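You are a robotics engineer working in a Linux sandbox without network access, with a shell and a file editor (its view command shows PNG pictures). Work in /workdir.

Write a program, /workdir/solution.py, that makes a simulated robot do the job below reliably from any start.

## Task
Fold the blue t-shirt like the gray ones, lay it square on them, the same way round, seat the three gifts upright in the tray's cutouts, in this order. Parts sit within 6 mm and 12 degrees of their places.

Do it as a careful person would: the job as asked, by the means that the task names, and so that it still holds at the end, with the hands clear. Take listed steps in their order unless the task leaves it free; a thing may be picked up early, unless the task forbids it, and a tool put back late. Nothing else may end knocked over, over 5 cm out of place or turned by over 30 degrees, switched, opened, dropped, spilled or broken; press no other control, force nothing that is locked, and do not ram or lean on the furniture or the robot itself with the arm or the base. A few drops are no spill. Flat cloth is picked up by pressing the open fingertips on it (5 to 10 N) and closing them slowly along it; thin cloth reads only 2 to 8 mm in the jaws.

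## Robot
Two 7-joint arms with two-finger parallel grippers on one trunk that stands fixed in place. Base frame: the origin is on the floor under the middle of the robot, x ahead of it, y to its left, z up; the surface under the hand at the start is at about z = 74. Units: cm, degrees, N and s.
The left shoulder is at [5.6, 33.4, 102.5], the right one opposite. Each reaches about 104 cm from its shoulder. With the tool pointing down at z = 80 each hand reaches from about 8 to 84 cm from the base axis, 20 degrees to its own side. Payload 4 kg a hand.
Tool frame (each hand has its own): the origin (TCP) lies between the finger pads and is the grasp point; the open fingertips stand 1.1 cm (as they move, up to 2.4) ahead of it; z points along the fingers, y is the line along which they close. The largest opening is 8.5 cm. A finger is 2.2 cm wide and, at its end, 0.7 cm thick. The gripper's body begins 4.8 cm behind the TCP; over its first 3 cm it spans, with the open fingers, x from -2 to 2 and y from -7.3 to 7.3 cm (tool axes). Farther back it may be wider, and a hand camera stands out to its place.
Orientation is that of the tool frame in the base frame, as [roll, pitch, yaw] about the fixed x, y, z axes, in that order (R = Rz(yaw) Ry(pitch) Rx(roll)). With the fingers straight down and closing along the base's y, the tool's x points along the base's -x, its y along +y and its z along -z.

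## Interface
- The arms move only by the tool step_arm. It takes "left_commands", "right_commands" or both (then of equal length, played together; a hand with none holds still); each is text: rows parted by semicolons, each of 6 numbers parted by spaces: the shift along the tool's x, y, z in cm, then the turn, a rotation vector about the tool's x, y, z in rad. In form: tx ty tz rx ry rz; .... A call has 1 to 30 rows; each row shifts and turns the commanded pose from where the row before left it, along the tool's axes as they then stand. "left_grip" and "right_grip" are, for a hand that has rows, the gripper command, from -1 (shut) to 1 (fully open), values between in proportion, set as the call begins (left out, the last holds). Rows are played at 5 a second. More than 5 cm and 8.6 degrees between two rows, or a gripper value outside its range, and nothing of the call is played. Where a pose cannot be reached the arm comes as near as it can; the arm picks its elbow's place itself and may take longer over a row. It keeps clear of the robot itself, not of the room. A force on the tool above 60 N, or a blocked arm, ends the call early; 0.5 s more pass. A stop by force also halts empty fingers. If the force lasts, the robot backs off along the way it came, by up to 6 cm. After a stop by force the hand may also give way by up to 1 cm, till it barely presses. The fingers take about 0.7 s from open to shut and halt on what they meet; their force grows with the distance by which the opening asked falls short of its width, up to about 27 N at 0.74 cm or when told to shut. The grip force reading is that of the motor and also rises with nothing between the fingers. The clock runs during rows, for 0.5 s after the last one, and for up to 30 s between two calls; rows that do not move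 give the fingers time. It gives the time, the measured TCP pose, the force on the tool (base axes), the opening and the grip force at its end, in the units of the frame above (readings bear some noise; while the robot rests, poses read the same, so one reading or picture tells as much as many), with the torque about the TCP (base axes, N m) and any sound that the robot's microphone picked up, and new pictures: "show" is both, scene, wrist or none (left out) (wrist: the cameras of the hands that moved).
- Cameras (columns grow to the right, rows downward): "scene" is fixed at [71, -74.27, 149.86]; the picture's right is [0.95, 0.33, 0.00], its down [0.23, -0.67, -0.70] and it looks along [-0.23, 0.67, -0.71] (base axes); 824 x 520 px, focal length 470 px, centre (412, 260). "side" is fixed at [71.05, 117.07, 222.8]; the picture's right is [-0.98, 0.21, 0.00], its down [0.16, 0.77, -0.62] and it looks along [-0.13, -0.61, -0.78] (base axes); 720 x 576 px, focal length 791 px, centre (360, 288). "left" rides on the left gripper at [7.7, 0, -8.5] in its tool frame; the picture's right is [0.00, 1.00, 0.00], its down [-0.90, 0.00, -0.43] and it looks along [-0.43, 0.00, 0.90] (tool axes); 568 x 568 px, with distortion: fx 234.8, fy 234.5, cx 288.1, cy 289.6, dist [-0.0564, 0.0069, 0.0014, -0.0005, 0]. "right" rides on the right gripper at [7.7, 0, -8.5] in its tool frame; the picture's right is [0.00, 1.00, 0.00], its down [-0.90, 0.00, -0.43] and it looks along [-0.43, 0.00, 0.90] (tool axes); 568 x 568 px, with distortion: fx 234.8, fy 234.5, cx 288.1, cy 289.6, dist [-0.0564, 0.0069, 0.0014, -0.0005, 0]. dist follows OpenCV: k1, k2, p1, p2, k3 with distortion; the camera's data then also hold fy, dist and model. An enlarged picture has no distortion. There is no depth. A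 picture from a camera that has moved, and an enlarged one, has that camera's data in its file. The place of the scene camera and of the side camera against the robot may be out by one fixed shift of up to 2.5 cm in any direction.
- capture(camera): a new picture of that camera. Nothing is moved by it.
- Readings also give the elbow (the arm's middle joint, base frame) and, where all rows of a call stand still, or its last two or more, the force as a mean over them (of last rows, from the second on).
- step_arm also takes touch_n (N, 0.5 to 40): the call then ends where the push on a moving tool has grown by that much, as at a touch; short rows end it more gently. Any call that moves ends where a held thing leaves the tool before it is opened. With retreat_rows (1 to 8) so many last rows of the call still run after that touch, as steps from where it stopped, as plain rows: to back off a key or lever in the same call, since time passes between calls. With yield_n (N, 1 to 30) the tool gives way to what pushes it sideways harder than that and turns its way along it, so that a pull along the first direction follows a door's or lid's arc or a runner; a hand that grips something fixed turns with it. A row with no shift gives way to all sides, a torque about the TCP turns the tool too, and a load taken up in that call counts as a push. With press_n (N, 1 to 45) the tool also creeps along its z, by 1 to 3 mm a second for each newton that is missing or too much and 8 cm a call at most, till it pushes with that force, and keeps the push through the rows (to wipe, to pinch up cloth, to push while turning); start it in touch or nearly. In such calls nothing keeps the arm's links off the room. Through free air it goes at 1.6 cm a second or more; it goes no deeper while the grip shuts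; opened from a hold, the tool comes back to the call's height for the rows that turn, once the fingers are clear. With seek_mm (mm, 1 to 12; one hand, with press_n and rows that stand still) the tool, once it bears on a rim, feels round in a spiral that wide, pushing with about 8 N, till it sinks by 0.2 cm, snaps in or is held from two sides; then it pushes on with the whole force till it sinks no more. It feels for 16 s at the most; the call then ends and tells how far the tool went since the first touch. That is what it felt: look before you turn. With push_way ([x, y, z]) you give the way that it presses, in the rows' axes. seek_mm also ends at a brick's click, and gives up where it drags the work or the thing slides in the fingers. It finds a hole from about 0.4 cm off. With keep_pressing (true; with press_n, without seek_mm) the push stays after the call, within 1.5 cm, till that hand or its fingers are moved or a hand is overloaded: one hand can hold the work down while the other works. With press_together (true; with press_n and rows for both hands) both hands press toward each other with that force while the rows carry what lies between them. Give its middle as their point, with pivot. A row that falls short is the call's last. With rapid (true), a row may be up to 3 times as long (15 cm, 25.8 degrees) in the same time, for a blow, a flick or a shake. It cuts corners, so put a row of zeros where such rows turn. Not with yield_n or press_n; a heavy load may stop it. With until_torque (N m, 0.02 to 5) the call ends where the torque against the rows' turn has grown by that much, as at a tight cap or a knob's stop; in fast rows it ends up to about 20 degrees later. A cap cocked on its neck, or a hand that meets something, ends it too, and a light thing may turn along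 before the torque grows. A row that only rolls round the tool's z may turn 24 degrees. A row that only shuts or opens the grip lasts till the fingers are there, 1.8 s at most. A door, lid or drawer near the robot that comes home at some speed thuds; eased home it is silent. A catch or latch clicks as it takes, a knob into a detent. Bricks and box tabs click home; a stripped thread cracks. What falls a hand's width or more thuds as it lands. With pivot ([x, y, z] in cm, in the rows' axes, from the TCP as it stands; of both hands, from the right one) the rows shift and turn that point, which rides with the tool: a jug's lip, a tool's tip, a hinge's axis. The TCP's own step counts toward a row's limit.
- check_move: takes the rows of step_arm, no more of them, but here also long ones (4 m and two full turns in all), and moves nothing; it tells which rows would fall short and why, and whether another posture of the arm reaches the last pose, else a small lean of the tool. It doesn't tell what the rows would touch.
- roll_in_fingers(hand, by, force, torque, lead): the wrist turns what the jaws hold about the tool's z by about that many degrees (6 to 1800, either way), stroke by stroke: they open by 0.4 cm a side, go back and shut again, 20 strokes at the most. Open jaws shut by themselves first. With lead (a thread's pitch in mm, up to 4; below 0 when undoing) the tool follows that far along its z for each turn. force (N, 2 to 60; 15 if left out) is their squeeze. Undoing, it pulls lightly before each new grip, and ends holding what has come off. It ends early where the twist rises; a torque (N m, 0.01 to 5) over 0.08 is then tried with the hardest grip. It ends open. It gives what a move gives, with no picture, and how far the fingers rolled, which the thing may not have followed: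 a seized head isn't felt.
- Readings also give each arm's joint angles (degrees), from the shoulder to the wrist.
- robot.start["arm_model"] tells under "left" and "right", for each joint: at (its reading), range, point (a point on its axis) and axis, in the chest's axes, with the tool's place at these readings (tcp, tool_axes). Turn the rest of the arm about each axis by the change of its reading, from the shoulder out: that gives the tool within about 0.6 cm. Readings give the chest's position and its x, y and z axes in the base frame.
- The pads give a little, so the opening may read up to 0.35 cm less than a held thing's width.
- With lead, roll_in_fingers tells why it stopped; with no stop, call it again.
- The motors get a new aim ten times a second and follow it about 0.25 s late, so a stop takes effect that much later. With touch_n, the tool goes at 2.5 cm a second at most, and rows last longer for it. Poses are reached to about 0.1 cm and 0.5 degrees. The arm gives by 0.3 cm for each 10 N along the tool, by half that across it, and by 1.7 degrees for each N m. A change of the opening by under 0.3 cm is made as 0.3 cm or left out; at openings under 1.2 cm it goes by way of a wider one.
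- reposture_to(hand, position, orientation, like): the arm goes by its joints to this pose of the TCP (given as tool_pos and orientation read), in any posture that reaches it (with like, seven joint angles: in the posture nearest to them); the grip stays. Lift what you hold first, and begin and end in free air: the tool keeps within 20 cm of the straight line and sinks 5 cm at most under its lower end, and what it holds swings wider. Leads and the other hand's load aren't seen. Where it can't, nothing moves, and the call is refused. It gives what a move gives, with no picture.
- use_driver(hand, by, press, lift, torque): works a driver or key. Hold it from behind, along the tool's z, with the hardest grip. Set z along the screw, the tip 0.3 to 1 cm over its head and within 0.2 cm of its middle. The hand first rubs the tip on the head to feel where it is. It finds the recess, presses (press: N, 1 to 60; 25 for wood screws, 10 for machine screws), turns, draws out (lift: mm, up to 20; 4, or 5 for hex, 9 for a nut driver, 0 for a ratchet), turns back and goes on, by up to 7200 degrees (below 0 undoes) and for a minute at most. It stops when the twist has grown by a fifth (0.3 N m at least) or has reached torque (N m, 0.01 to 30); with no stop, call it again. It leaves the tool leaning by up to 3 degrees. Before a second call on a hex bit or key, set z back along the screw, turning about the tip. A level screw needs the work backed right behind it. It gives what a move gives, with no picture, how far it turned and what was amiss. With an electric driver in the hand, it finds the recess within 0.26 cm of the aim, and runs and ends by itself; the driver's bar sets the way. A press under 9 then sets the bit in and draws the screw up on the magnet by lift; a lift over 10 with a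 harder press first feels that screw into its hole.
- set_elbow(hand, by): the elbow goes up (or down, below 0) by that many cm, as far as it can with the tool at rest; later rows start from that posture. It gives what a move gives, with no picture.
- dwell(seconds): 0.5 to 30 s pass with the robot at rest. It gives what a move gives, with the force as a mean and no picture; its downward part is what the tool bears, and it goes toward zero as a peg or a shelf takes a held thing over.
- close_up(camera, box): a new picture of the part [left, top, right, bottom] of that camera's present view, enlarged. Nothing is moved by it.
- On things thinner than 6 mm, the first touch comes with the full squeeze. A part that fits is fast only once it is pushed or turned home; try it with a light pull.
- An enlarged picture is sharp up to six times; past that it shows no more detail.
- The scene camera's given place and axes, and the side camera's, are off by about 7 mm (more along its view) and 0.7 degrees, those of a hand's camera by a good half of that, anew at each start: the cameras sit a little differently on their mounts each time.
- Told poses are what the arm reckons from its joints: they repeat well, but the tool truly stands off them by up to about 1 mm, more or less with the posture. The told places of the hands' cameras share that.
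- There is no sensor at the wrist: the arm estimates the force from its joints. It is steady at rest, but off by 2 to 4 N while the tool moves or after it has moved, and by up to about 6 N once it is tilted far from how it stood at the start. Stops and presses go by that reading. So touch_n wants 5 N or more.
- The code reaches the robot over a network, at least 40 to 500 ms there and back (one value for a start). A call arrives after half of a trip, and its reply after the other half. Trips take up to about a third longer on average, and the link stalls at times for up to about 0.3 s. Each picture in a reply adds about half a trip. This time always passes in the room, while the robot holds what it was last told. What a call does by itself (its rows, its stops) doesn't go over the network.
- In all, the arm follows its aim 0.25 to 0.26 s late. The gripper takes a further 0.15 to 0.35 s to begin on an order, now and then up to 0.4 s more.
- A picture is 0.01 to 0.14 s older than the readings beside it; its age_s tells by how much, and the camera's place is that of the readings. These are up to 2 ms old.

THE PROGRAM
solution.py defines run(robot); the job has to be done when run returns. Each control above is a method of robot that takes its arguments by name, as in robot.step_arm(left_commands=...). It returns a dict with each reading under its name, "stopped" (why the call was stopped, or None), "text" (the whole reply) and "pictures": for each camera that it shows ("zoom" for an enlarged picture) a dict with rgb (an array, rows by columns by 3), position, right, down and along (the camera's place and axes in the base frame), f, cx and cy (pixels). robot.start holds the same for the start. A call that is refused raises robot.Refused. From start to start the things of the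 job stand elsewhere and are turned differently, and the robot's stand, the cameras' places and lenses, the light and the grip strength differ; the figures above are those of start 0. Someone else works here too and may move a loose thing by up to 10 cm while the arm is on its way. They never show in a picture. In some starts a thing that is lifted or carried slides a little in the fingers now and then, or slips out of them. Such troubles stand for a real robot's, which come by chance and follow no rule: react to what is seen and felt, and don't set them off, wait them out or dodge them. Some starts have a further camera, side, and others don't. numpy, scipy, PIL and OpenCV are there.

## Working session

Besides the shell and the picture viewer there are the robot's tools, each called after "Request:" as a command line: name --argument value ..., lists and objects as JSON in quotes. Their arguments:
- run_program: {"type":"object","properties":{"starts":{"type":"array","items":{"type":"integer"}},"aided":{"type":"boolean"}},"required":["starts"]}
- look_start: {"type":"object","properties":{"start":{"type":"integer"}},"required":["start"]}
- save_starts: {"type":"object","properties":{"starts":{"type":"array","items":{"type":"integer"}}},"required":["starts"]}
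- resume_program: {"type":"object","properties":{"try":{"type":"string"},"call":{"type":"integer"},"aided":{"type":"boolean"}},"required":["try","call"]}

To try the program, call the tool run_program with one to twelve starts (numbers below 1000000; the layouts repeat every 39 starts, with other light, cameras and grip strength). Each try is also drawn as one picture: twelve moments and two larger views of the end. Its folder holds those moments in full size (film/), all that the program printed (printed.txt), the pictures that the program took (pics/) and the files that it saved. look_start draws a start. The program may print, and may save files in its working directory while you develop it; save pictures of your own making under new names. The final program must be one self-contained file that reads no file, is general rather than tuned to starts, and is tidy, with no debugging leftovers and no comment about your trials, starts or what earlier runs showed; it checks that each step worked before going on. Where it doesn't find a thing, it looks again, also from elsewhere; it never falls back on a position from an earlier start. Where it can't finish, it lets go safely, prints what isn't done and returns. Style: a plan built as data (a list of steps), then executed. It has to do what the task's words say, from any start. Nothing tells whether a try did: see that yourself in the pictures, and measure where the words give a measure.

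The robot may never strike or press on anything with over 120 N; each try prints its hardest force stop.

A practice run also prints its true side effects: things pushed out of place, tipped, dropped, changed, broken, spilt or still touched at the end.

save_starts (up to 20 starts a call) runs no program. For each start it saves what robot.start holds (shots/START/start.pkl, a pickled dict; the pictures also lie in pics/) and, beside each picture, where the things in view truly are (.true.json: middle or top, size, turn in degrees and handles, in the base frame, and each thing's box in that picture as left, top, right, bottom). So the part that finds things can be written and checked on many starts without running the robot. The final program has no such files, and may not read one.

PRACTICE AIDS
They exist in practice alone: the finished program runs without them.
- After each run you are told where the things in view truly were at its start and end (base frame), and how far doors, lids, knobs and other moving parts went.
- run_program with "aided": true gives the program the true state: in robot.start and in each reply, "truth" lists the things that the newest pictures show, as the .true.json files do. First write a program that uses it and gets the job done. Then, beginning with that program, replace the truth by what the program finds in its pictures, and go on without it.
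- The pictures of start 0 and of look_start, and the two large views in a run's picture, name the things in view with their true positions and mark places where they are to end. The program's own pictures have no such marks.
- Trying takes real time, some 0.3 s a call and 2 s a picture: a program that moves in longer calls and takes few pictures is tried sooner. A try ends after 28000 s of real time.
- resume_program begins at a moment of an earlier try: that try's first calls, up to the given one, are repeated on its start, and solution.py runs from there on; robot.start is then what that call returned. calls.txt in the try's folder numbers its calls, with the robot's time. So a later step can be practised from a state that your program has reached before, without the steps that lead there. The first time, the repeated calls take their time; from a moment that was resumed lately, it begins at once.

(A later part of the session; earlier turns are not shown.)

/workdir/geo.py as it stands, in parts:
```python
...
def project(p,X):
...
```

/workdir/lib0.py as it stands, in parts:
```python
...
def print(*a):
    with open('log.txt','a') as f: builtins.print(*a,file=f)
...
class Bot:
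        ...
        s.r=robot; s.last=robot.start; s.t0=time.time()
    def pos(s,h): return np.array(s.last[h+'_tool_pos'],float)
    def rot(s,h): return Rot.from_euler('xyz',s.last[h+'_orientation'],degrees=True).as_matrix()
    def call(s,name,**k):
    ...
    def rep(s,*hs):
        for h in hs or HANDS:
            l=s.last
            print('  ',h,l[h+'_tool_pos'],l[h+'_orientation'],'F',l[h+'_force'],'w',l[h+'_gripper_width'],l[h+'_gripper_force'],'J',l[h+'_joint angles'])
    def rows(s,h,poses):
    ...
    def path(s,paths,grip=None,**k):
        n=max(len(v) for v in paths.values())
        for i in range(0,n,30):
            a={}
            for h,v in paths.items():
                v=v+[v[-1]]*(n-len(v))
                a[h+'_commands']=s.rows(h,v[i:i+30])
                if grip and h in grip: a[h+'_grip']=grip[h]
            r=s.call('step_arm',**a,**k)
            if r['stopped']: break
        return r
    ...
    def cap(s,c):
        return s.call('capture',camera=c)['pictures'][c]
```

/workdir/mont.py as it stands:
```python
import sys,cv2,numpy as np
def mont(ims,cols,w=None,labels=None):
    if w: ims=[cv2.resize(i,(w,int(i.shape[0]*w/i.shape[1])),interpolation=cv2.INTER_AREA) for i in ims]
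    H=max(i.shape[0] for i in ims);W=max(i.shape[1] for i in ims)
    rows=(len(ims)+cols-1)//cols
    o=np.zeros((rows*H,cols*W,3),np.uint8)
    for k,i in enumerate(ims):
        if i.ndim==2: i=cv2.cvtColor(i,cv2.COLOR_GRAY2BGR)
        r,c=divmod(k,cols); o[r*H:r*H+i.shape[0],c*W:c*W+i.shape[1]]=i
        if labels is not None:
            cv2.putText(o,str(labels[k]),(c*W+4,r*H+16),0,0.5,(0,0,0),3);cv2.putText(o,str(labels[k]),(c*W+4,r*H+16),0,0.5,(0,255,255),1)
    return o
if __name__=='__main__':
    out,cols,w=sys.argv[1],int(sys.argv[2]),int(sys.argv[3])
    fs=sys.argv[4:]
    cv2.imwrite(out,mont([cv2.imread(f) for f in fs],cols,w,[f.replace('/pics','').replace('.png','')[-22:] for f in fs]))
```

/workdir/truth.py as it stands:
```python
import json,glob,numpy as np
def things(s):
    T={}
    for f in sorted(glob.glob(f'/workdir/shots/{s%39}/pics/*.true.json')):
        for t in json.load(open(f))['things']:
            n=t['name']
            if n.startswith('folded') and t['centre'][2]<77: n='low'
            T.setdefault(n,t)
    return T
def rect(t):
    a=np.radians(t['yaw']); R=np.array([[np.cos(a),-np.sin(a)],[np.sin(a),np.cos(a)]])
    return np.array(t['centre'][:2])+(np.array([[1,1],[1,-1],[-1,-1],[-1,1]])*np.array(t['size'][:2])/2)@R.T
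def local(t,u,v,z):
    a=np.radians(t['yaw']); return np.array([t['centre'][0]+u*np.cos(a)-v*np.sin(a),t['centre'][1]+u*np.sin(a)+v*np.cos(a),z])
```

```bash
mkdir -p /workdir/src; cd /workdir; cat > src/a_core.py <<'E'
import math
from dataclasses import dataclass

import cv2
import numpy as np
from scipy import ndimage, optimize
from scipy.spatial.transform import Rotation

# Lengths are in cm, angles in degrees, forces in N; all places are in the base frame.
TABLE = 74.0
HANDS = ("left", "right")
SIDE = {"left": 1.0, "right": -1.0}
SHOULDER = {"left": np.array([6.0, 33.0, 102.5]), "right": np.array([6.0, -33.0, 102.5])}
UPPER_ARM, FOREARM, WRIST_TO_TCP = 42.1, 31.4, 31.0
FULL_OPENING = 8.5
CLEAR_ROWS = 305            # rows of a hand camera's picture that the fingers never cover


class Trouble(Exception):
    """A step did not work out."""


# ---------------------------------------------------------------- geometry

def unit(v):
    return np.asarray(v, float) / np.linalg.norm(v)


def way(angle):
    return np.array([math.cos(math.radians(angle)), math.sin(math.radians(angle))])


def bearing(v):
    return math.degrees(math.atan2(v[1], v[0]))


def wrap(angle, period=360.0):
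    return (angle + period / 2) % period - period / 2


def dist(a, b):
    return float(np.linalg.norm(np.subtract(a, b)))


def at(xy, z):
    return np.array([xy[0], xy[1], z], float)


def turn_about(axis, angle):
    return Rotation.from_rotvec(unit(axis) * math.radians(angle)).as_matrix()


@dataclass
class Frame:
    """A place and heading on the table: u runs along the heading, v to its left."""
    origin: np.ndarray
    angle: float

    def to_base(self, uv):
        return self.origin + np.asarray(uv, float) @ np.array([way(self.angle), way(self.angle + 90)])

    def to_local(self, xy):
        return (np.asarray(xy, float) - self.origin) @ np.array([way(self.angle), way(self.angle + 90)]).T


# ---------------------------------------------------------------- tool poses

@dataclass
class Pose:
    p: np.ndarray
    R: np.ndarray

    def shifted(self, by):
        return Pose(self.p + np.asarray(by, float), self.R)

    def towards(self, other, share):
        twist = Rotation.from_matrix(self.R.T @ other.R).as_rotvec()
        return Pose(self.p + share * (other.p - self.p), self.R @ Rotation.from_rotvec(share * twist).as_matrix())

    def angle_to(self, other):
        return math.degrees(Rotation.from_matrix(self.R.T @ other.R).magnitude())


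def tool_axes(yaw, lean=0.0, lean_to=0.0):
    """Fingers down with the camera on the side `yaw`, then leant so that they point towards `lean_to`."""
    upright = turn_about([0, 0, 1], yaw) @ np.diag([1.0, -1.0, -1.0])
    return turn_about(at(way(lean_to - 90), 0), lean) @ upright


def tips_ahead(opening):
    """How far the fingertips stand ahead of the TCP at this opening."""
    return math.sqrt(5.7 ** 2 - (opening / 2 - 0.55) ** 2) - 3.27


def within_reach(hand, pose):
    """Whether the arm takes this pose elbow up, with a margin to its joints' ends."""
    along = pose.R[:, 2]
    wrist = pose.p - WRIST_TO_TCP * along - SHOULDER[hand]
    span = np.linalg.norm(wrist)
    if not 27.0 < span < 70.5:
        return False
    drop = math.acos((span ** 2 + FOREARM ** 2 - UPPER_ARM ** 2) / (2 * span * FOREARM))
    slope = math.asin(wrist[2] / span) - drop
    forearm = at(unit(wrist[:2]) * math.cos(slope), math.sin(slope))
    return forearm @ along > math.cos(math.radians(106))


def reaching(hand, point, yaw=0.0, lean=0.0, lean_to=None):
    """The pose at `point` whose lean (by default away from the shoulder) is nearest to the one asked."""
    point = np.asarray(point, float)
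    if lean_to is None:
        lean_to = bearing(point - SHOULDER[hand])
    for extra in sorted(range(-60, 61, 2), key=abs):
        pose = Pose(point, tool_axes(yaw, lean + extra, lean_to))
        if abs(lean + extra) <= 62 and within_reach(hand, pose):
            return pose
    raise Trouble(f"the {hand} hand cannot reach {np.round(point, 1)}")


# ---------------------------------------------------------------- the robot

class Arms:
    """Moves the hands along poses of the base frame and keeps the newest readings."""

    def __init__(self, robot):
        self.robot = robot
        self.reading = robot.start
        self.aim = {hand: self.pose(hand) for hand in HANDS}

    def pose(self, hand):
        axes = Rotation.from_euler("xyz", self.reading[hand + "_orientation"], degrees=True).as_matrix()
        return Pose(np.array(self.reading[hand + "_tool_pos"], float), axes)

    def width(self, hand):
        return self.reading[hand + "_gripper_width"]

    def force(self, hand):
        return np.array(self.reading[hand + "_force"], float)

    def _rows(self, hand, poses):
        rows, before = [], self.aim[hand]
        for pose in poses:
            twist = Rotation.from_matrix(before.R.T @ pose.R).as_rotvec()
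            rows.append(" ".join(f"{x:.5f}" for x in (*before.R.T @ (pose.p - before.p), *twist)))
            before = pose
        return "; ".join(rows)

    def play(self, tracks, openings=None, **options):
        """Plays one pose a row for each hand; returns why it was stopped, or None."""
        count = max(len(track) for track in tracks.values())
        for first in range(0, count, 30):
            call = dict(options)
            for hand, track in tracks.items():
                poses = (track + track[-1:] * count)[first:min(first + 30, count)]
                call[hand + "_commands"] = self._rows(hand, poses)
                self.aim[hand] = poses[-1]
                if openings and hand in openings:
                    call[hand + "_grip"] = float(np.clip(2 * openings[hand] / FULL_OPENING - 1, -1, 1))
            self.reading = self.robot.step_arm(**call)
            stopped = self.reading["stopped"]
            for hand in tracks:
                now = self.pose(hand)
                if stopped or "press_n" in options or dist(now.p, self.aim[hand].p) > 1.5:
                    self.aim[hand] = now
            if stopped:
                return stopped
        return None

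    def track(self, routes, step=4.5, turn=8.0):
        """Cuts the hands' routes (lists of poses, one a leg) into rows that keep the hands in time."""
        tracks = {hand: [] for hand in routes}
        before = {hand: self.aim[hand] for hand in routes}
        for leg in range(max(len(route) for route in routes.values())):
            goal = {hand: route[min(leg, len(route) - 1)] for hand, route in routes.items()}
            rows = max(max(dist(before[hand].p, goal[hand].p) / step, before[hand].angle_to(goal[hand]) / turn)
                       for hand in routes)
            rows = max(1, math.ceil(rows))
            for hand in routes:
                tracks[hand] += [before[hand].towards(goal[hand], (k + 1) / rows) for k in range(rows)]
            before = goal
        return tracks

    def move(self, routes, openings=None, step=4.5, **options):
        routes = {hand: [route] if isinstance(route, Pose) else route for hand, route in routes.items()}
        return self.play(self.track(routes, step), openings, **options)

    def grip(self, openings, rows=4, **options):
        """Sets the openings while the hands hold their place."""
        tracks = {hand: [self.aim[hand].shifted([0, 0, 0.02 * (k % 2)]) for k in range(rows)] for hand in openings}
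        return self.play(tracks, openings, **options)

    def reposture(self, hand, pose):
        """Goes to a pose by the joints, into the posture with the elbow up and a little outward."""
        angles = Rotation.from_matrix(pose.R).as_euler("xyz", degrees=True)
        self.reading = self.robot.reposture_to(hand=hand, position=pose.p.tolist(), orientation=angles.tolist(),
                                               like=[-5, 20, -15, 75, 5, 85, 0])
        self.aim[hand] = self.pose(hand)

    def picture(self, camera):
        return self.robot.capture(camera=camera)["pictures"][camera]

    def close_up(self, camera, box):
        return self.robot.close_up(camera=camera, box=[int(x) for x in box])["pictures"]["zoom"]
E
cat > dev.py <<'E'
"""dev harness: wraps the robot to log calls; loads src/*.py into one namespace"""
import glob,time,os,json,pickle,traceback
import numpy as np
def source(): return '\n\n'.join(open(f).read() for f in sorted(glob.glob('/workdir/src/*.py')))
def load():
    import types,sys
    m=types.ModuleType('sol'); sys.modules['sol']=m
    for f in sorted(glob.glob('/workdir/src/*.py')): exec(compile(open(f).read(),f,'exec'),m.__dict__)
    return m
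def log(*a):
    with open('log.txt','a') as f: print(*a,file=f)
class Spy:
    def __init__(s,r):
        s._r=r; s.start=r.start; s.Refused=r.Refused; s.n=0; s.t=r.start.get('time_s',0); s.truth={}; s.w0=time.time()
        s._truth(r.start)
    def _truth(s,r):
        for t in r.get('truth',[]) or []: s.truth[t['name'] if not(t['name'].startswith('folded') and t['centre'][2]<77) else 'low']=t
    def __getattr__(s,name):
        f=getattr(s._r,name)
        def g(**k):
            t=time.time(); s.n+=1
            try: r=f(**k)
            except Exception as e:
                log(f'#{s.n} {name} REFUSED {e}'); raise
            s._truth(r)
            o=f'#{s.n} {name} {time.time()-t:.0f}s'
            if 'time_s' in r:
                o+=f" sim {r['time_s']-s.t:.1f} T={r['time_s']}"; s.t=r['time_s']
                for h in('left','right'):
                    if h+'_commands' in k or k.get('hand')==h:
                        o+=f"\n    {h[0]} {r[h+'_tool_pos']} {r[h+'_orientation']} F{r[h+'_force']} w{r[h+'_gripper_width']}/{r[h+'_gripper_force']} J{[round(x) for x in r[h+'_joint angles']]}"
                extra=[l for l in r['text'].split('\n') if not l.startswith(('left_','right_','time_s','chest','left joints allow','right joints allow'))]
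                if extra: o+='\n    ! '+' | '.join(extra)[:400]
            else: o+=' '+str(k)[:80]
            if r.get('pictures'): o+=' pic '+sorted(glob.glob('pics/*.png'))[-1][5:]
            log(o); return r
        return g
E
cat > solution.py <<'E'
import sys
sys.path.insert(0,'/workdir')
import dev,exp
def run(robot):
    exp.run(dev.Spy(robot))
E
cat > exp.py <<'E'
import dev,time,numpy as np,geo
from dev import log
S=dev.load(); globals().update({k:v for k,v in S.__dict__.items() if not k.startswith('__')})
def zoom_on(arms,hand,pic,c,half):
    P=np.array([[c[0]+a*half,c[1]+b*half,75] for a in(-1,1) for b in(-1,1)])
    uv=geo.project(pic,P); lo=np.clip(uv.min(0),0,568); hi=np.clip(uv.max(0),0,568)
    return arms.close_up(hand,[*lo,*hi])
def run(robot):
    log('wall',time.time()%10000)
    arms=Arms(robot); T=robot.truth
    order=sorted(HANDS,key=lambda h:-abs(arms.pose(h).p[1]))
    for h in order: arms.reposture(h,reaching(h,[48,30*SIDE[h],117]))
    pics={h:arms.picture(h) for h in HANDS}
    c=T['blue t-shirt']['centre']; h='left' if c[1]>0 else 'right'
    arms.move({h:reaching(h,[c[0]-6,c[1],110])},show='wrist')
    zoom_on(arms,h,arms.reading['pictures'][h],c,16)
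    t=T['gift tray']; a=t['yaw']; tc=np.array(t['centre'][:2]); ins=tc+12.5*way(a+90)
    b=T.get('gift board',T['coin purse'])['centre']
    arms.move({'right':reaching('right',[tc[0]-6,tc[1],108]),'left':reaching('left',[b[0]-6,b[1],104])},show='wrist')
    P=arms.reading['pictures']
    zoom_on(arms,'right',P['right'],tc,20); zoom_on(arms,'left',P['left'],b,17)
    for name,cc in(('soap tin',0),('coin purse',1),('suede brush',2)):
        g=T[name]['centre']
        r={'left':reaching('left',[g[0]-(4,-3,0)[cc],g[1],90])}
        if cc<2: r['right']=reaching('right',at(ins-(3,6)[cc]*way(wrap(a+90,180)+(0,-60)[cc]),92),wrap(a+90,180)+(0,-60)[cc])
        arms.move(r,show='wrist')
    log('wall',time.time()%10000)
E
```

```text
(no output)
```

Request:
run_program --starts '[0,1,3,5,7,8,10,11,15,22,23,27]' --aided true

```text
start 0: the program ran to its end; ended at 29 s after 12 calls; force stops 0; side effects: none; picture: runs/008_start0/film.png
truly, at the start (base frame, cm): blue t-shirt middle [52.3, 5.9, 77.2], its own corners (two of the hem, then the upper outer ends) [[44.4, 5.5, 74.1], [51.6, 6.4, 74.1], [57.2, -3.9, 74.1], [46.8, 13.6, 74.1]], the middle of its top edge [60.7, 3.7, 74.5], 21% lying open; gift tray middle [63.9, -24.9, 74.9], turned 174.0 degrees; soap tin middle [59.6, 48.1, 76.5], turned -96.0 degrees; coin purse middle [60.2, 31.4, 76.3], turned -107.0 degrees; suede brush middle [59.9, 41.1, 76.5], turned 105.0 degrees; gift board middle [55.4, 39.7, 74.6], turned -89.0 degrees; folded gray t-shirt middle [64.4, -19.5, 77.5], turned 175.0 degrees; folded gray t-shirt middle [63.9, -20.1, 75.4], turned 174.0 degrees
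truly, at the end (base frame, cm): blue t-shirt middle [52.3, 5.9, 77.2], its own corners (two of the hem, then the upper outer ends) [[44.4, 5.5, 74.1], [51.6, 6.4, 74.1], [57.2, -3.9, 74.1], [46.8, 13.6, 74.1]], the middle of its top edge [60.7, 3.7, 74.5], 21% lying open; gift tray middle [63.9, -24.9, 74.9], turned 174.0 degrees; soap tin middle [59.6, 48.1, 76.5], turned -96.0 degrees; coin purse middle [60.2, 31.4, 76.3], turned -107.0 degrees; suede brush middle [59.9, 41.1, 76.5], turned 105.0 degrees; gift board middle [55.4, 39.7, 74.6], turned -89.0 degrees; folded gray t-shirt middle [64.4, -19.5, 77.5], turned 175.0 degrees; folded gray t-shirt middle [63.9, -20.1, 75.4], turned 174.0 degrees

start 1: the program ran to its end; ended at 31 s after 12 calls; force stops 0; side effects: none; picture: runs/008_start1/film.png
truly, at the start (base frame, cm): blue t-shirt middle [51.7, -0.9, 77.2], its own corners (two of the hem, then the upper outer ends) [[59.6, -0.4, 74.1], [52.4, -1.3, 74.1], [46.8, 8.9, 74.1], [57.2, -8.6, 74.1]], the middle of its top edge [43.3, 1.3, 74.5], 20% lying open; gift tray middle [53.5, -43.0, 74.9], turned -105.0 degrees; soap tin middle [58.0, 31.9, 76.5], turned -171.0 degrees; coin purse middle [56.0, 22.4, 75.8], turned -3.0 degrees; suede brush middle [52.2, 47.4, 75.5], turned 76.0 degrees; folded gray t-shirt middle [48.3, -41.8, 77.5], turned -104.0 degrees; gift board middle [59.3, 33.8, 74.6], turned -93.0 degrees; folded gray t-shirt middle [48.7, -42.3, 75.4], turned -105.0 degrees
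truly, at the end (base frame, cm): blue t-shirt middle [51.7, -0.9, 77.2], its own corners (two of the hem, then the upper outer ends) [[59.6, -0.4, 74.1], [52.4, -1.3, 74.1], [46.8, 8.9, 74.1], [57.2, -8.6, 74.1]], the middle of its top edge [43.3, 1.3, 74.5], 20% lying open; gift tray middle [53.5, -43.0, 74.9], turned -105.0 degrees; soap tin middle [58.0, 31.9, 76.5], turned -171.0 degrees; coin purse middle [56.0, 22.4, 75.8], turned -3.0 degrees; suede brush middle [52.2, 47.4, 75.5], turned 76.0 degrees; folded gray t-shirt middle [48.3, -41.8, 77.5], turned -104.0 degrees; gift board middle [59.3, 33.8, 74.6], turned -93.0 degrees; folded gray t-shirt middle [48.7, -42.3, 75.4], turned -105.0 degrees

start 3: the program ran to its end; ended at 30 s after 12 calls; force stops 0; side effects: none; picture: runs/008_start3/film.png
truly, at the start (base frame, cm): blue t-shirt middle [47.3, 10.9, 77.2], its own corners (two of the hem, then the upper outer ends) [[39.4, 10.5, 74.1], [46.6, 11.4, 74.1], [52.2, 1.1, 74.1], [41.8, 18.6, 74.1]], the middle of its top edge [55.7, 8.7, 74.5], 21% lying open; gift tray middle [44.2, -26.7, 74.9], turned -107.0 degrees; soap tin middle [63.6, 42.4, 76.0], turned 109.0 degrees; coin purse middle [53.9, 34.9, 75.8], turned 91.0 degrees; suede brush middle [43.9, 49.5, 76.5], turned 24.0 degrees; gift board middle [52.0, 45.9, 74.6], turned -88.0 degrees; folded gray t-shirt middle [39.1, -25.2, 77.5], turned -107.0 degrees; folded gray t-shirt middle [39.5, -25.5, 75.4], turned -108.0 degrees
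truly, at the end (base frame, cm): blue t-shirt middle [47.3, 10.9, 77.2], its own corners (two of the hem, then the upper outer ends) [[39.4, 10.5, 74.1], [46.6, 11.4, 74.1], [52.2, 1.1, 74.1], [41.8, 18.6, 74.1]], the middle of its top edge [55.7, 8.7, 74.5], 21% lying open; gift tray middle [44.2, -26.7, 74.9], turned -107.0 degrees; soap tin middle [63.6, 42.4, 76.0], turned 109.0 degrees; coin purse middle [53.9, 34.9, 75.8], turned 91.0 degrees; suede brush middle [43.9, 49.5, 76.5], turned 24.0 degrees; gift board middle [52.0, 45.9, 74.6], turned -88.0 degrees; folded gray t-shirt middle [39.1, -25.2, 77.5], turned -107.0 degrees; folded gray t-shirt middle [39.5, -25.5, 75.4], turned -108.0 degrees

start 5: the program ran to its end; ended at 26 s after 12 calls; force stops 0; side effects: none; picture: runs/008_start5/film.png
truly, at the start (base frame, cm): blue t-shirt middle [47.3, 10.9, 77.2], its own corners (two of the hem, then the upper outer ends) [[39.4, 10.5, 74.1], [46.6, 11.4, 74.1], [52.2, 1.1, 74.1], [41.8, 18.6, 74.1]], the middle of its top edge [55.7, 8.7, 74.5], 21% lying open; gift tray middle [50.4, -24.1, 74.9], turned -112.0 degrees; soap tin middle [43.4, 34.3, 76.2], turned 85.0 degrees; coin purse middle [54.8, 35.7, 76.3], turned -6.0 degrees; suede brush middle [43.9, 49.9, 76.5], turned 96.0 degrees; gift board middle [52.3, 43.7, 74.6], turned -98.0 degrees; folded gray t-shirt middle [45.4, -22.2, 77.5], turned -111.0 degrees; folded gray t-shirt middle [45.8, -22.3, 75.4], turned -112.0 degrees
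truly, at the end (base frame, cm): blue t-shirt middle [47.3, 10.9, 77.2], its own corners (two of the hem, then the upper outer ends) [[39.4, 10.5, 74.1], [46.6, 11.4, 74.1], [52.2, 1.1, 74.1], [41.8, 18.6, 74.1]], the middle of its top edge [55.7, 8.7, 74.5], 21% lying open; gift tray middle [50.4, -24.1, 74.9], turned -112.0 degrees; soap tin middle [43.4, 34.3, 76.2], turned 85.0 degrees; coin purse middle [54.8, 35.7, 76.3], turned -6.0 degrees; suede brush middle [43.9, 49.9, 76.5], turned 96.0 degrees; gift board middle [52.3, 43.7, 74.6], turned -98.0 degrees; folded gray t-shirt middle [45.4, -22.2, 77.5], turned -111.0 degrees; folded gray t-shirt middle [45.8, -22.3, 75.4], turned -112.0 degrees

start 7: the program ran to its end; ended at 31 s after 12 calls; force stops 0; side effects: none; picture: runs/008_start7/film.png
truly, at the start (base frame, cm): blue t-shirt middle [63.1, -58.4, 77.2], its own corners (two of the hem, then the upper outer ends) [[71.0, -58.0, 74.1], [63.8, -58.8, 74.1], [58.2, -48.5, 74.1], [68.6, -66.1, 74.1]], the middle of its top edge [54.7, -56.1, 74.5], 21% lying open; gift tray middle [54.6, -31.4, 74.9], turned -92.0 degrees; soap tin middle [46.8, 38.9, 76.0], turned -152.0 degrees; coin purse middle [56.3, 30.3, 76.3], turned 61.0 degrees; suede brush middle [69.1, 44.0, 76.1], turned -142.0 degrees; folded gray t-shirt middle [49.2, -31.3, 77.5], turned -92.0 degrees; folded gray t-shirt middle [49.8, -31.5, 75.4], turned -92.0 degrees
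truly, at the end (base frame, cm): blue t-shirt middle [63.1, -58.4, 77.2], its own corners (two of the hem, then the upper outer ends) [[71.0, -58.0, 74.1], [63.8, -58.8, 74.1], [58.2, -48.5, 74.1], [68.6, -66.1, 74.1]], the middle of its top edge [54.7, -56.1, 74.5], 21% lying open; gift tray middle [54.6, -31.4, 74.9], turned -92.0 degrees; soap tin middle [46.8, 38.9, 76.0], turned -152.0 degrees; coin purse middle [56.3, 30.3, 76.3], turned 61.0 degrees; suede brush middle [69.1, 44.0, 76.1], turned -142.0 degrees; gift board middle [58.1, 39.6, 74.6], turned -86.0 degrees; folded gray t-shirt middle [49.2, -31.3, 77.5], turned -92.0 degrees; folded gray t-shirt middle [49.8, -31.5, 75.4], turned -92.0 degrees

start 8: the program ran to its end; ended at 28 s after 12 calls; force stops 0; side effects: none; picture: runs/008_start8/film.png
truly, at the start (base frame, cm): blue t-shirt middle [47.3, 15.9, 77.2], its own corners (two of the hem, then the upper outer ends) [[39.4, 15.5, 74.1], [46.6, 16.4, 74.1], [52.2, 6.1, 74.1], [41.8, 23.6, 74.1]], the middle of its top edge [55.7, 13.7, 74.5], 21% lying open; gift tray middle [61.2, -18.3, 74.9], turned -16.0 degrees; soap tin middle [63.7, 42.6, 76.1], turned -31.0 degrees; coin purse middle [49.7, 56.1, 76.3], turned 75.0 degrees; suede brush middle [61.0, 57.8, 76.5], turned 74.0 degrees; gift board middle [53.0, 49.5, 74.6], turned -90.0 degrees; folded gray t-shirt middle [59.8, -23.5, 77.5], turned -16.0 degrees; folded gray t-shirt middle [60.2, -23.0, 75.4], turned -16.0 degrees
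truly, at the end (base frame, cm): blue t-shirt middle [47.3, 15.9, 77.2], its own corners (two of the hem, then the upper outer ends) [[39.4, 15.5, 74.1], [46.6, 16.4, 74.1], [52.2, 6.1, 74.1], [41.8, 23.6, 74.1]], the middle of its top edge [55.7, 13.7, 74.5], 21% lying open; gift tray middle [61.2, -18.3, 74.9], turned -16.0 degrees; soap tin middle [63.7, 42.6, 76.1], turned -31.0 degrees; coin purse middle [49.7, 56.1, 76.3], turned 75.0 degrees; suede brush middle [61.0, 57.8, 76.5], turned 74.0 degrees; gift board middle [53.0, 49.5, 74.6], turned -90.0 degrees; folded gray t-shirt middle [59.8, -23.5, 77.5], turned -16.0 degrees; folded gray t-shirt middle [60.2, -23.0, 75.4], turned -16.0 degrees

start 10: the program ran to its end; ended at 30 s after 12 calls; force stops 0; side effects: none; picture: runs/008_start10/film.png
truly, at the start (base frame, cm): blue t-shirt middle [58.1, -53.6, 77.2], its own corners (two of the hem, then the upper outer ends) [[66.0, -53.0, 74.1], [58.8, -54.0, 74.1], [53.0, -43.9, 74.1], [63.8, -61.2, 74.1]], the middle of its top edge [49.7, -51.5, 74.5], 21% lying open; gift tray middle [46.5, -24.8, 74.9], turned -79.0 degrees; soap tin middle [41.2, 48.1, 76.0], turned 129.0 degrees; coin purse middle [59.2, 35.7, 75.9], turned -44.0 degrees; suede brush middle [65.5, 49.0, 75.5], turned 177.0 degrees; folded gray t-shirt middle [41.2, -25.9, 77.5], turned -79.0 degrees; folded gray t-shirt middle [41.9, -25.2, 75.4], turned -79.0 degrees; gift board middle [52.9, 46.6, 74.6], turned -84.0 degrees
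truly, at the end (base frame, cm): blue t-shirt middle [58.1, -53.6, 77.2], its own corners (two of the hem, then the upper outer ends) [[66.0, -53.0, 74.1], [58.8, -54.0, 74.1], [53.0, -43.9, 74.1], [63.8, -61.2, 74.1]], the middle of its top edge [49.7, -51.5, 74.5], 21% lying open; gift tray middle [46.5, -24.8, 74.9], turned -79.0 degrees; soap tin middle [41.2, 48.1, 76.0], turned 129.0 degrees; coin purse middle [59.2, 35.7, 75.9], turned -44.0 degrees; suede brush middle [65.5, 49.0, 75.5], turned 177.0 degrees; gift board middle [52.9, 46.6, 74.6], turned -84.0 degrees; folded gray t-shirt middle [41.2, -25.9, 77.5], turned -79.0 degrees; folded gray t-shirt middle [41.9, -25.2, 75.4], turned -79.0 degrees

start 11: the program ran to its end; ended at 33 s after 12 calls; force stops 0; side effects: none; picture: runs/008_start11/film.png
truly, at the start (base frame, cm): blue t-shirt middle [57.5, -63.2, 77.2], its own corners (two of the hem, then the upper outer ends) [[65.4, -62.7, 74.1], [58.2, -63.6, 74.1], [52.6, -53.4, 74.1], [63.0, -70.9, 74.1]], the middle of its top edge [49.1, -61.0, 74.5], 21% lying open; gift tray middle [45.6, -34.3, 74.9], turned -90.0 degrees; soap tin middle [49.7, 36.3, 76.5], turned 162.0 degrees; coin purse middle [42.8, 27.2, 76.3], turned 92.0 degrees; suede brush middle [44.1, 44.4, 76.5], turned -84.0 degrees; folded gray t-shirt middle [40.3, -34.4, 77.5], turned -89.0 degrees; folded gray t-shirt middle [40.9, -34.4, 75.4], turned -90.0 degrees
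truly, at the end (base frame, cm): blue t-shirt middle [57.5, -63.2, 77.2], its own corners (two of the hem, then the upper outer ends) [[65.4, -62.7, 74.1], [58.2, -63.6, 74.1], [52.6, -53.4, 74.1], [63.0, -70.9, 74.1]], the middle of its top edge [49.1, -61.0, 74.5], 21% lying open; gift tray middle [45.6, -34.3, 74.9], turned -90.0 degrees; soap tin middle [49.7, 36.3, 76.5], turned 162.0 degrees; coin purse middle [42.8, 27.2, 76.3], turned 92.0 degrees; suede brush middle [44.1, 44.4, 76.5], turned -84.0 degrees; gift board middle [50.9, 36.1, 74.6], turned -87.0 degrees; folded gray t-shirt middle [40.3, -34.4, 77.5], turned -89.0 degrees; folded gray t-shirt middle [40.9, -34.4, 75.4], turned -90.0 degrees

start 15: the program ran to its end; ended at 27 s after 12 calls; force stops 0; side effects: none; picture: runs/008_start15/film.png
truly, at the start (base frame, cm): blue t-shirt middle [69.2, -43.5, 77.2], its own corners (two of the hem, then the upper outer ends) [[77.1, -43.0, 74.1], [69.9, -43.9, 74.1], [64.2, -33.7, 74.1], [74.8, -51.1, 74.1]], the middle of its top edge [60.8, -41.3, 74.5], 20% lying open; gift tray middle [61.7, -15.7, 74.9], turned -97.0 degrees; soap tin middle [58.6, 55.5, 76.5], turned -108.0 degrees; coin purse middle [61.0, 45.4, 75.8], turned -85.0 degrees; suede brush middle [69.1, 65.0, 76.5], turned 171.0 degrees; folded gray t-shirt middle [56.4, -15.0, 77.5], turned -97.0 degrees; folded gray t-shirt middle [56.9, -15.7, 75.4], turned -98.0 degrees
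truly, at the end (base frame, cm): blue t-shirt middle [69.2, -43.5, 77.2], its own corners (two of the hem, then the upper outer ends) [[77.1, -43.0, 74.1], [69.9, -43.9, 74.1], [64.2, -33.7, 74.1], [74.8, -51.1, 74.1]], the middle of its top edge [60.8, -41.3, 74.5], 20% lying open; gift tray middle [61.7, -15.7, 74.9], turned -97.0 degrees; soap tin middle [58.6, 55.5, 76.5], turned -108.0 degrees; coin purse middle [61.0, 45.4, 75.8], turned -85.0 degrees; suede brush middle [69.1, 65.0, 76.5], turned 171.0 degrees; gift board middle [61.5, 56.6, 74.6], turned -85.0 degrees; folded gray t-shirt middle [56.4, -15.0, 77.5], turned -97.0 degrees; folded gray t-shirt middle [56.9, -15.7, 75.4], turned -98.0 degrees

start 22: the program ran to its end; ended at 30 s after 12 calls; force stops 0; side effects: none; picture: runs/008_start22/film.png
truly, at the start (base frame, cm): blue t-shirt middle [56.7, 9.1, 77.2], its own corners (two of the hem, then the upper outer ends) [[64.6, 9.6, 74.1], [57.4, 8.7, 74.1], [51.8, 18.9, 74.1], [62.2, 1.4, 74.1]], the middle of its top edge [48.3, 11.3, 74.5], 20% lying open; gift tray middle [61.3, -20.9, 74.9], turned -109.0 degrees; soap tin middle [60.5, 44.9, 76.5], turned 94.0 degrees; coin purse middle [72.4, 38.6, 76.3], turned -125.0 degrees; suede brush middle [49.9, 51.0, 75.5], turned 173.0 degrees; gift board middle [63.0, 44.5, 74.6], turned -90.0 degrees; folded gray t-shirt middle [56.2, -19.3, 77.5], turned -108.0 degrees; folded gray t-shirt middle [56.6, -19.5, 75.4], turned -109.0 degrees
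truly, at the end (base frame, cm): blue t-shirt middle [56.7, 9.1, 77.2], its own corners (two of the hem, then the upper outer ends) [[64.6, 9.6, 74.1], [57.4, 8.7, 74.1], [51.8, 18.9, 74.1], [62.2, 1.4, 74.1]], the middle of its top edge [48.3, 11.3, 74.5], 20% lying open; gift tray middle [61.3, -20.9, 74.9], turned -109.0 degrees; soap tin middle [60.5, 44.9, 76.5], turned 94.0 degrees; coin purse middle [72.4, 38.6, 76.3], turned -125.0 degrees; suede brush middle [49.9, 51.0, 75.5], turned 173.0 degrees; folded gray t-shirt middle [56.2, -19.3, 77.5], turned -108.0 degrees; gift board middle [63.0, 44.5, 74.6], turned -90.0 degrees; folded gray t-shirt middle [56.6, -19.5, 75.4], turned -109.0 degrees

start 23: the program ran to its end; ended at 35 s after 12 calls; force stops 0; side effects: none; picture: runs/008_start23/film.png
truly, at the start (base frame, cm): blue t-shirt middle [57.3, 21.0, 77.2], its own corners (two of the hem, then the upper outer ends) [[49.4, 20.5, 74.1], [56.6, 21.4, 74.1], [62.2, 11.1, 74.1], [51.8, 28.6, 74.1]], the middle of its top edge [65.7, 18.7, 74.5], 21% lying open; gift tray middle [61.0, -13.9, 74.9], turned -68.0 degrees; soap tin middle [60.7, 63.7, 76.5], turned -117.0 degrees; coin purse middle [64.4, 43.4, 75.8], turned 26.0 degrees; suede brush middle [68.9, 58.1, 76.5], turned 96.0 degrees; folded gray t-shirt middle [56.0, -15.9, 77.5], turned -68.0 degrees; folded gray t-shirt middle [56.6, -15.9, 75.4], turned -69.0 degrees; gift board middle [63.7, 56.1, 74.6], turned -76.0 degrees
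truly, at the end (base frame, cm): blue t-shirt middle [57.3, 21.0, 77.2], its own corners (two of the hem, then the upper outer ends) [[49.4, 20.5, 74.1], [56.6, 21.4, 74.1], [62.2, 11.1, 74.1], [51.8, 28.6, 74.1]], the middle of its top edge [65.7, 18.7, 74.5], 21% lying open; gift tray middle [61.0, -13.9, 74.9], turned -68.0 degrees; soap tin middle [60.7, 63.7, 76.5], turned -117.0 degrees; coin purse middle [64.4, 43.4, 75.8], turned 26.0 degrees; suede brush middle [68.9, 58.1, 76.5], turned 96.0 degrees; gift board middle [63.7, 56.1, 74.6], turned -76.0 degrees; folded gray t-shirt middle [56.0, -15.9, 77.5], turned -68.0 degrees; folded gray t-shirt middle [56.6, -15.9, 75.4], turned -69.0 degrees

start 27: the program ran to its end; ended at 31 s after 12 calls; force stops 0; side effects: none; picture: runs/008_start27/film.png
truly, at the start (base frame, cm): blue t-shirt middle [57.4, -48.4, 77.2], its own corners (two of the hem, then the upper outer ends) [[65.3, -48.2, 74.1], [58.1, -48.8, 74.1], [52.7, -38.4, 74.1], [62.7, -56.2, 74.1]], the middle of its top edge [49.1, -45.9, 74.5], 20% lying open; gift tray middle [51.6, -17.8, 74.9], turned -80.0 degrees; soap tin middle [51.8, 58.4, 76.0], turned -79.0 degrees; coin purse middle [51.8, 48.1, 76.3], turned -80.0 degrees; suede brush middle [61.4, 57.7, 76.4], turned 18.0 degrees; folded gray t-shirt middle [46.4, -18.8, 77.5], turned -80.0 degrees; folded gray t-shirt middle [47.1, -18.1, 75.4], turned -80.0 degrees; gift board middle [52.6, 47.2, 74.6], turned -89.0 degrees
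truly, at the end (base frame, cm): blue t-shirt middle [57.4, -48.4, 77.2], its own corners (two of the hem, then the upper outer ends) [[65.3, -48.2, 74.1], [58.1, -48.8, 74.1], [52.7, -38.4, 74.1], [62.7, -56.2, 74.1]], the middle of its top edge [49.1, -45.9, 74.5], 20% lying open; gift tray middle [51.6, -17.8, 74.9], turned -80.0 degrees; soap tin middle [51.8, 58.4, 76.0], turned -79.0 degrees; coin purse middle [51.8, 48.1, 76.3], turned -80.0 degrees; suede brush middle [61.4, 57.7, 76.4], turned 18.0 degrees; gift board middle [52.6, 47.2, 74.6], turned -89.0 degrees; folded gray t-shirt middle [46.4, -18.8, 77.5], turned -80.0 degrees; folded gray t-shirt middle [47.1, -18.1, 75.4], turned -80.0 degrees
```

```bash
cd /workdir; grep wall runs/008*/log.txt | awk '{printf "%s %d; ", substr($1,10,8), $2}'; echo; grep -h '!\|REFUSED' runs/008*/log.txt | sort | uniq -c | head; cat runs/008_start23/log.txt | cut -c1-170
```

```text
start0/l 3918; start0/l 3958; start1/l 3866; start1/l 3914; start10/ 3922; start10/ 3964; start11/ 3866; start11/ 3920; start15/ 3922; start15/ 3962; start22/ 3864; start22/ 3914; start23/ 3866; start23/ 3920; start27/ 3865; start27/ 3915; start3/l 3866; start3/l 3913; start5/l 3915; start5/l 3956; start7/l 3922; start7/l 3964; start8/l 3919; start8/l 3961; 
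wall 3866.52636051178
#1 reposture_to 9s sim 8.5 T=8.5
    l [48.01, 30.02, 116.97] [-179.9, -0.2, 0.0] F[0.3, -0.4, -0.5] w8.53/0.1 J[2, 15, -3, 66, 1, 99, -5]
#2 reposture_to 9s sim 8.1 T=16.6
    r [47.95, -30.01, 117.02] [-179.8, 0.0, 0.1] F[0.6, 2.7, 0.2] w8.53/0.0 J[3, 15, -1, 66, 0, 99, -4]
#3 capture 3s {'camera': 'left'} pic 005_left.png
#4 capture 2s {'camera': 'right'} pic 006_right.png
#5 step_arm 4s sim 3.7 T=20.3
    l [51.3, 20.98, 110.1] [-179.9, 0.1, 0.1] F[0.1, -1.0, -1.6] w8.53/0.1 J[11, 22, -6, 69, 2, 89, -17] pic 007_left.png
#6 close_up 2s {'camera': 'left', 'box': [180, 77, 395, 276]} pic 008_zoom.png
#7 step_arm 6s sim 4.4 T=24.7
    l [57.67, 55.91, 103.98] [-180.0, 0.2, 0.0] F[0.3, -0.6, 0.2] w8.53/0.1 J[-23, 37, 1, 56, -1, 88, 24]
    r [55.13, -14.01, 107.98] [-179.9, 0.1, 0.0] F[-1.3, 2.4, 0.0] w8.53/0.0 J[18, 31, -6, 59, 3, 90, -23] pic 009_right.png
#8 close_up 2s {'camera': 'right', 'box': [141, 41, 432, 299]} pic 011_zoom.png
#9 close_up 2s {'camera': 'left', 'box': [149, 49, 423, 293]} pic 012_zoom.png
#10 step_arm 6s sim 4.4 T=29.1
    l [56.59, 63.62, 89.99] [-180.0, 0.2, 0.0] F[-0.7, -0.2, -0.5] w8.53/0.1 J[-31, 45, 1, 66, -1, 69, 32]
    r [69.88, -10.52, 91.93] [179.9, -1.9, 21.8] F[0.5, 3.2, 0.1] w8.53/0.1 J[17, 58, -9, 37, 8, 84, 0] pic 013_right.png
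#11 step_arm 6s sim 3.7 T=32.8
    l [67.29, 43.45, 89.97] [180.0, 0.2, 0.0] F[1.2, -0.3, -1.4] w8.53/0.0 J[-9, 50, 2, 57, -1, 74, 10]
    r [67.97, -5.65, 91.95] [-178.5, -1.1, -38.3] F[-0.1, 0.6, -0.3] w8.53/0.0 J[24, 57, 2, 37, -1, 84, -62] pic 014_right.png
#12 step_arm 3s sim 2.2 T=35.0
    l [68.79, 58.03, 89.92] [179.8, 0.2, -0.1] F[-0.6, -0.7, 0.6] w8.53/0.0 J[-22, 60, 2, 35, -2, 85, 22] pic 016_left.png
wall 3920.0449752807617
```

```bash
cd /workdir
python3 mont.py v/a.png 6 320 runs/008*/pics/008_zoom.png runs/008*/pics/012_zoom.png runs/008*/pics/011_zoom.png
```

```text
(no output)
```

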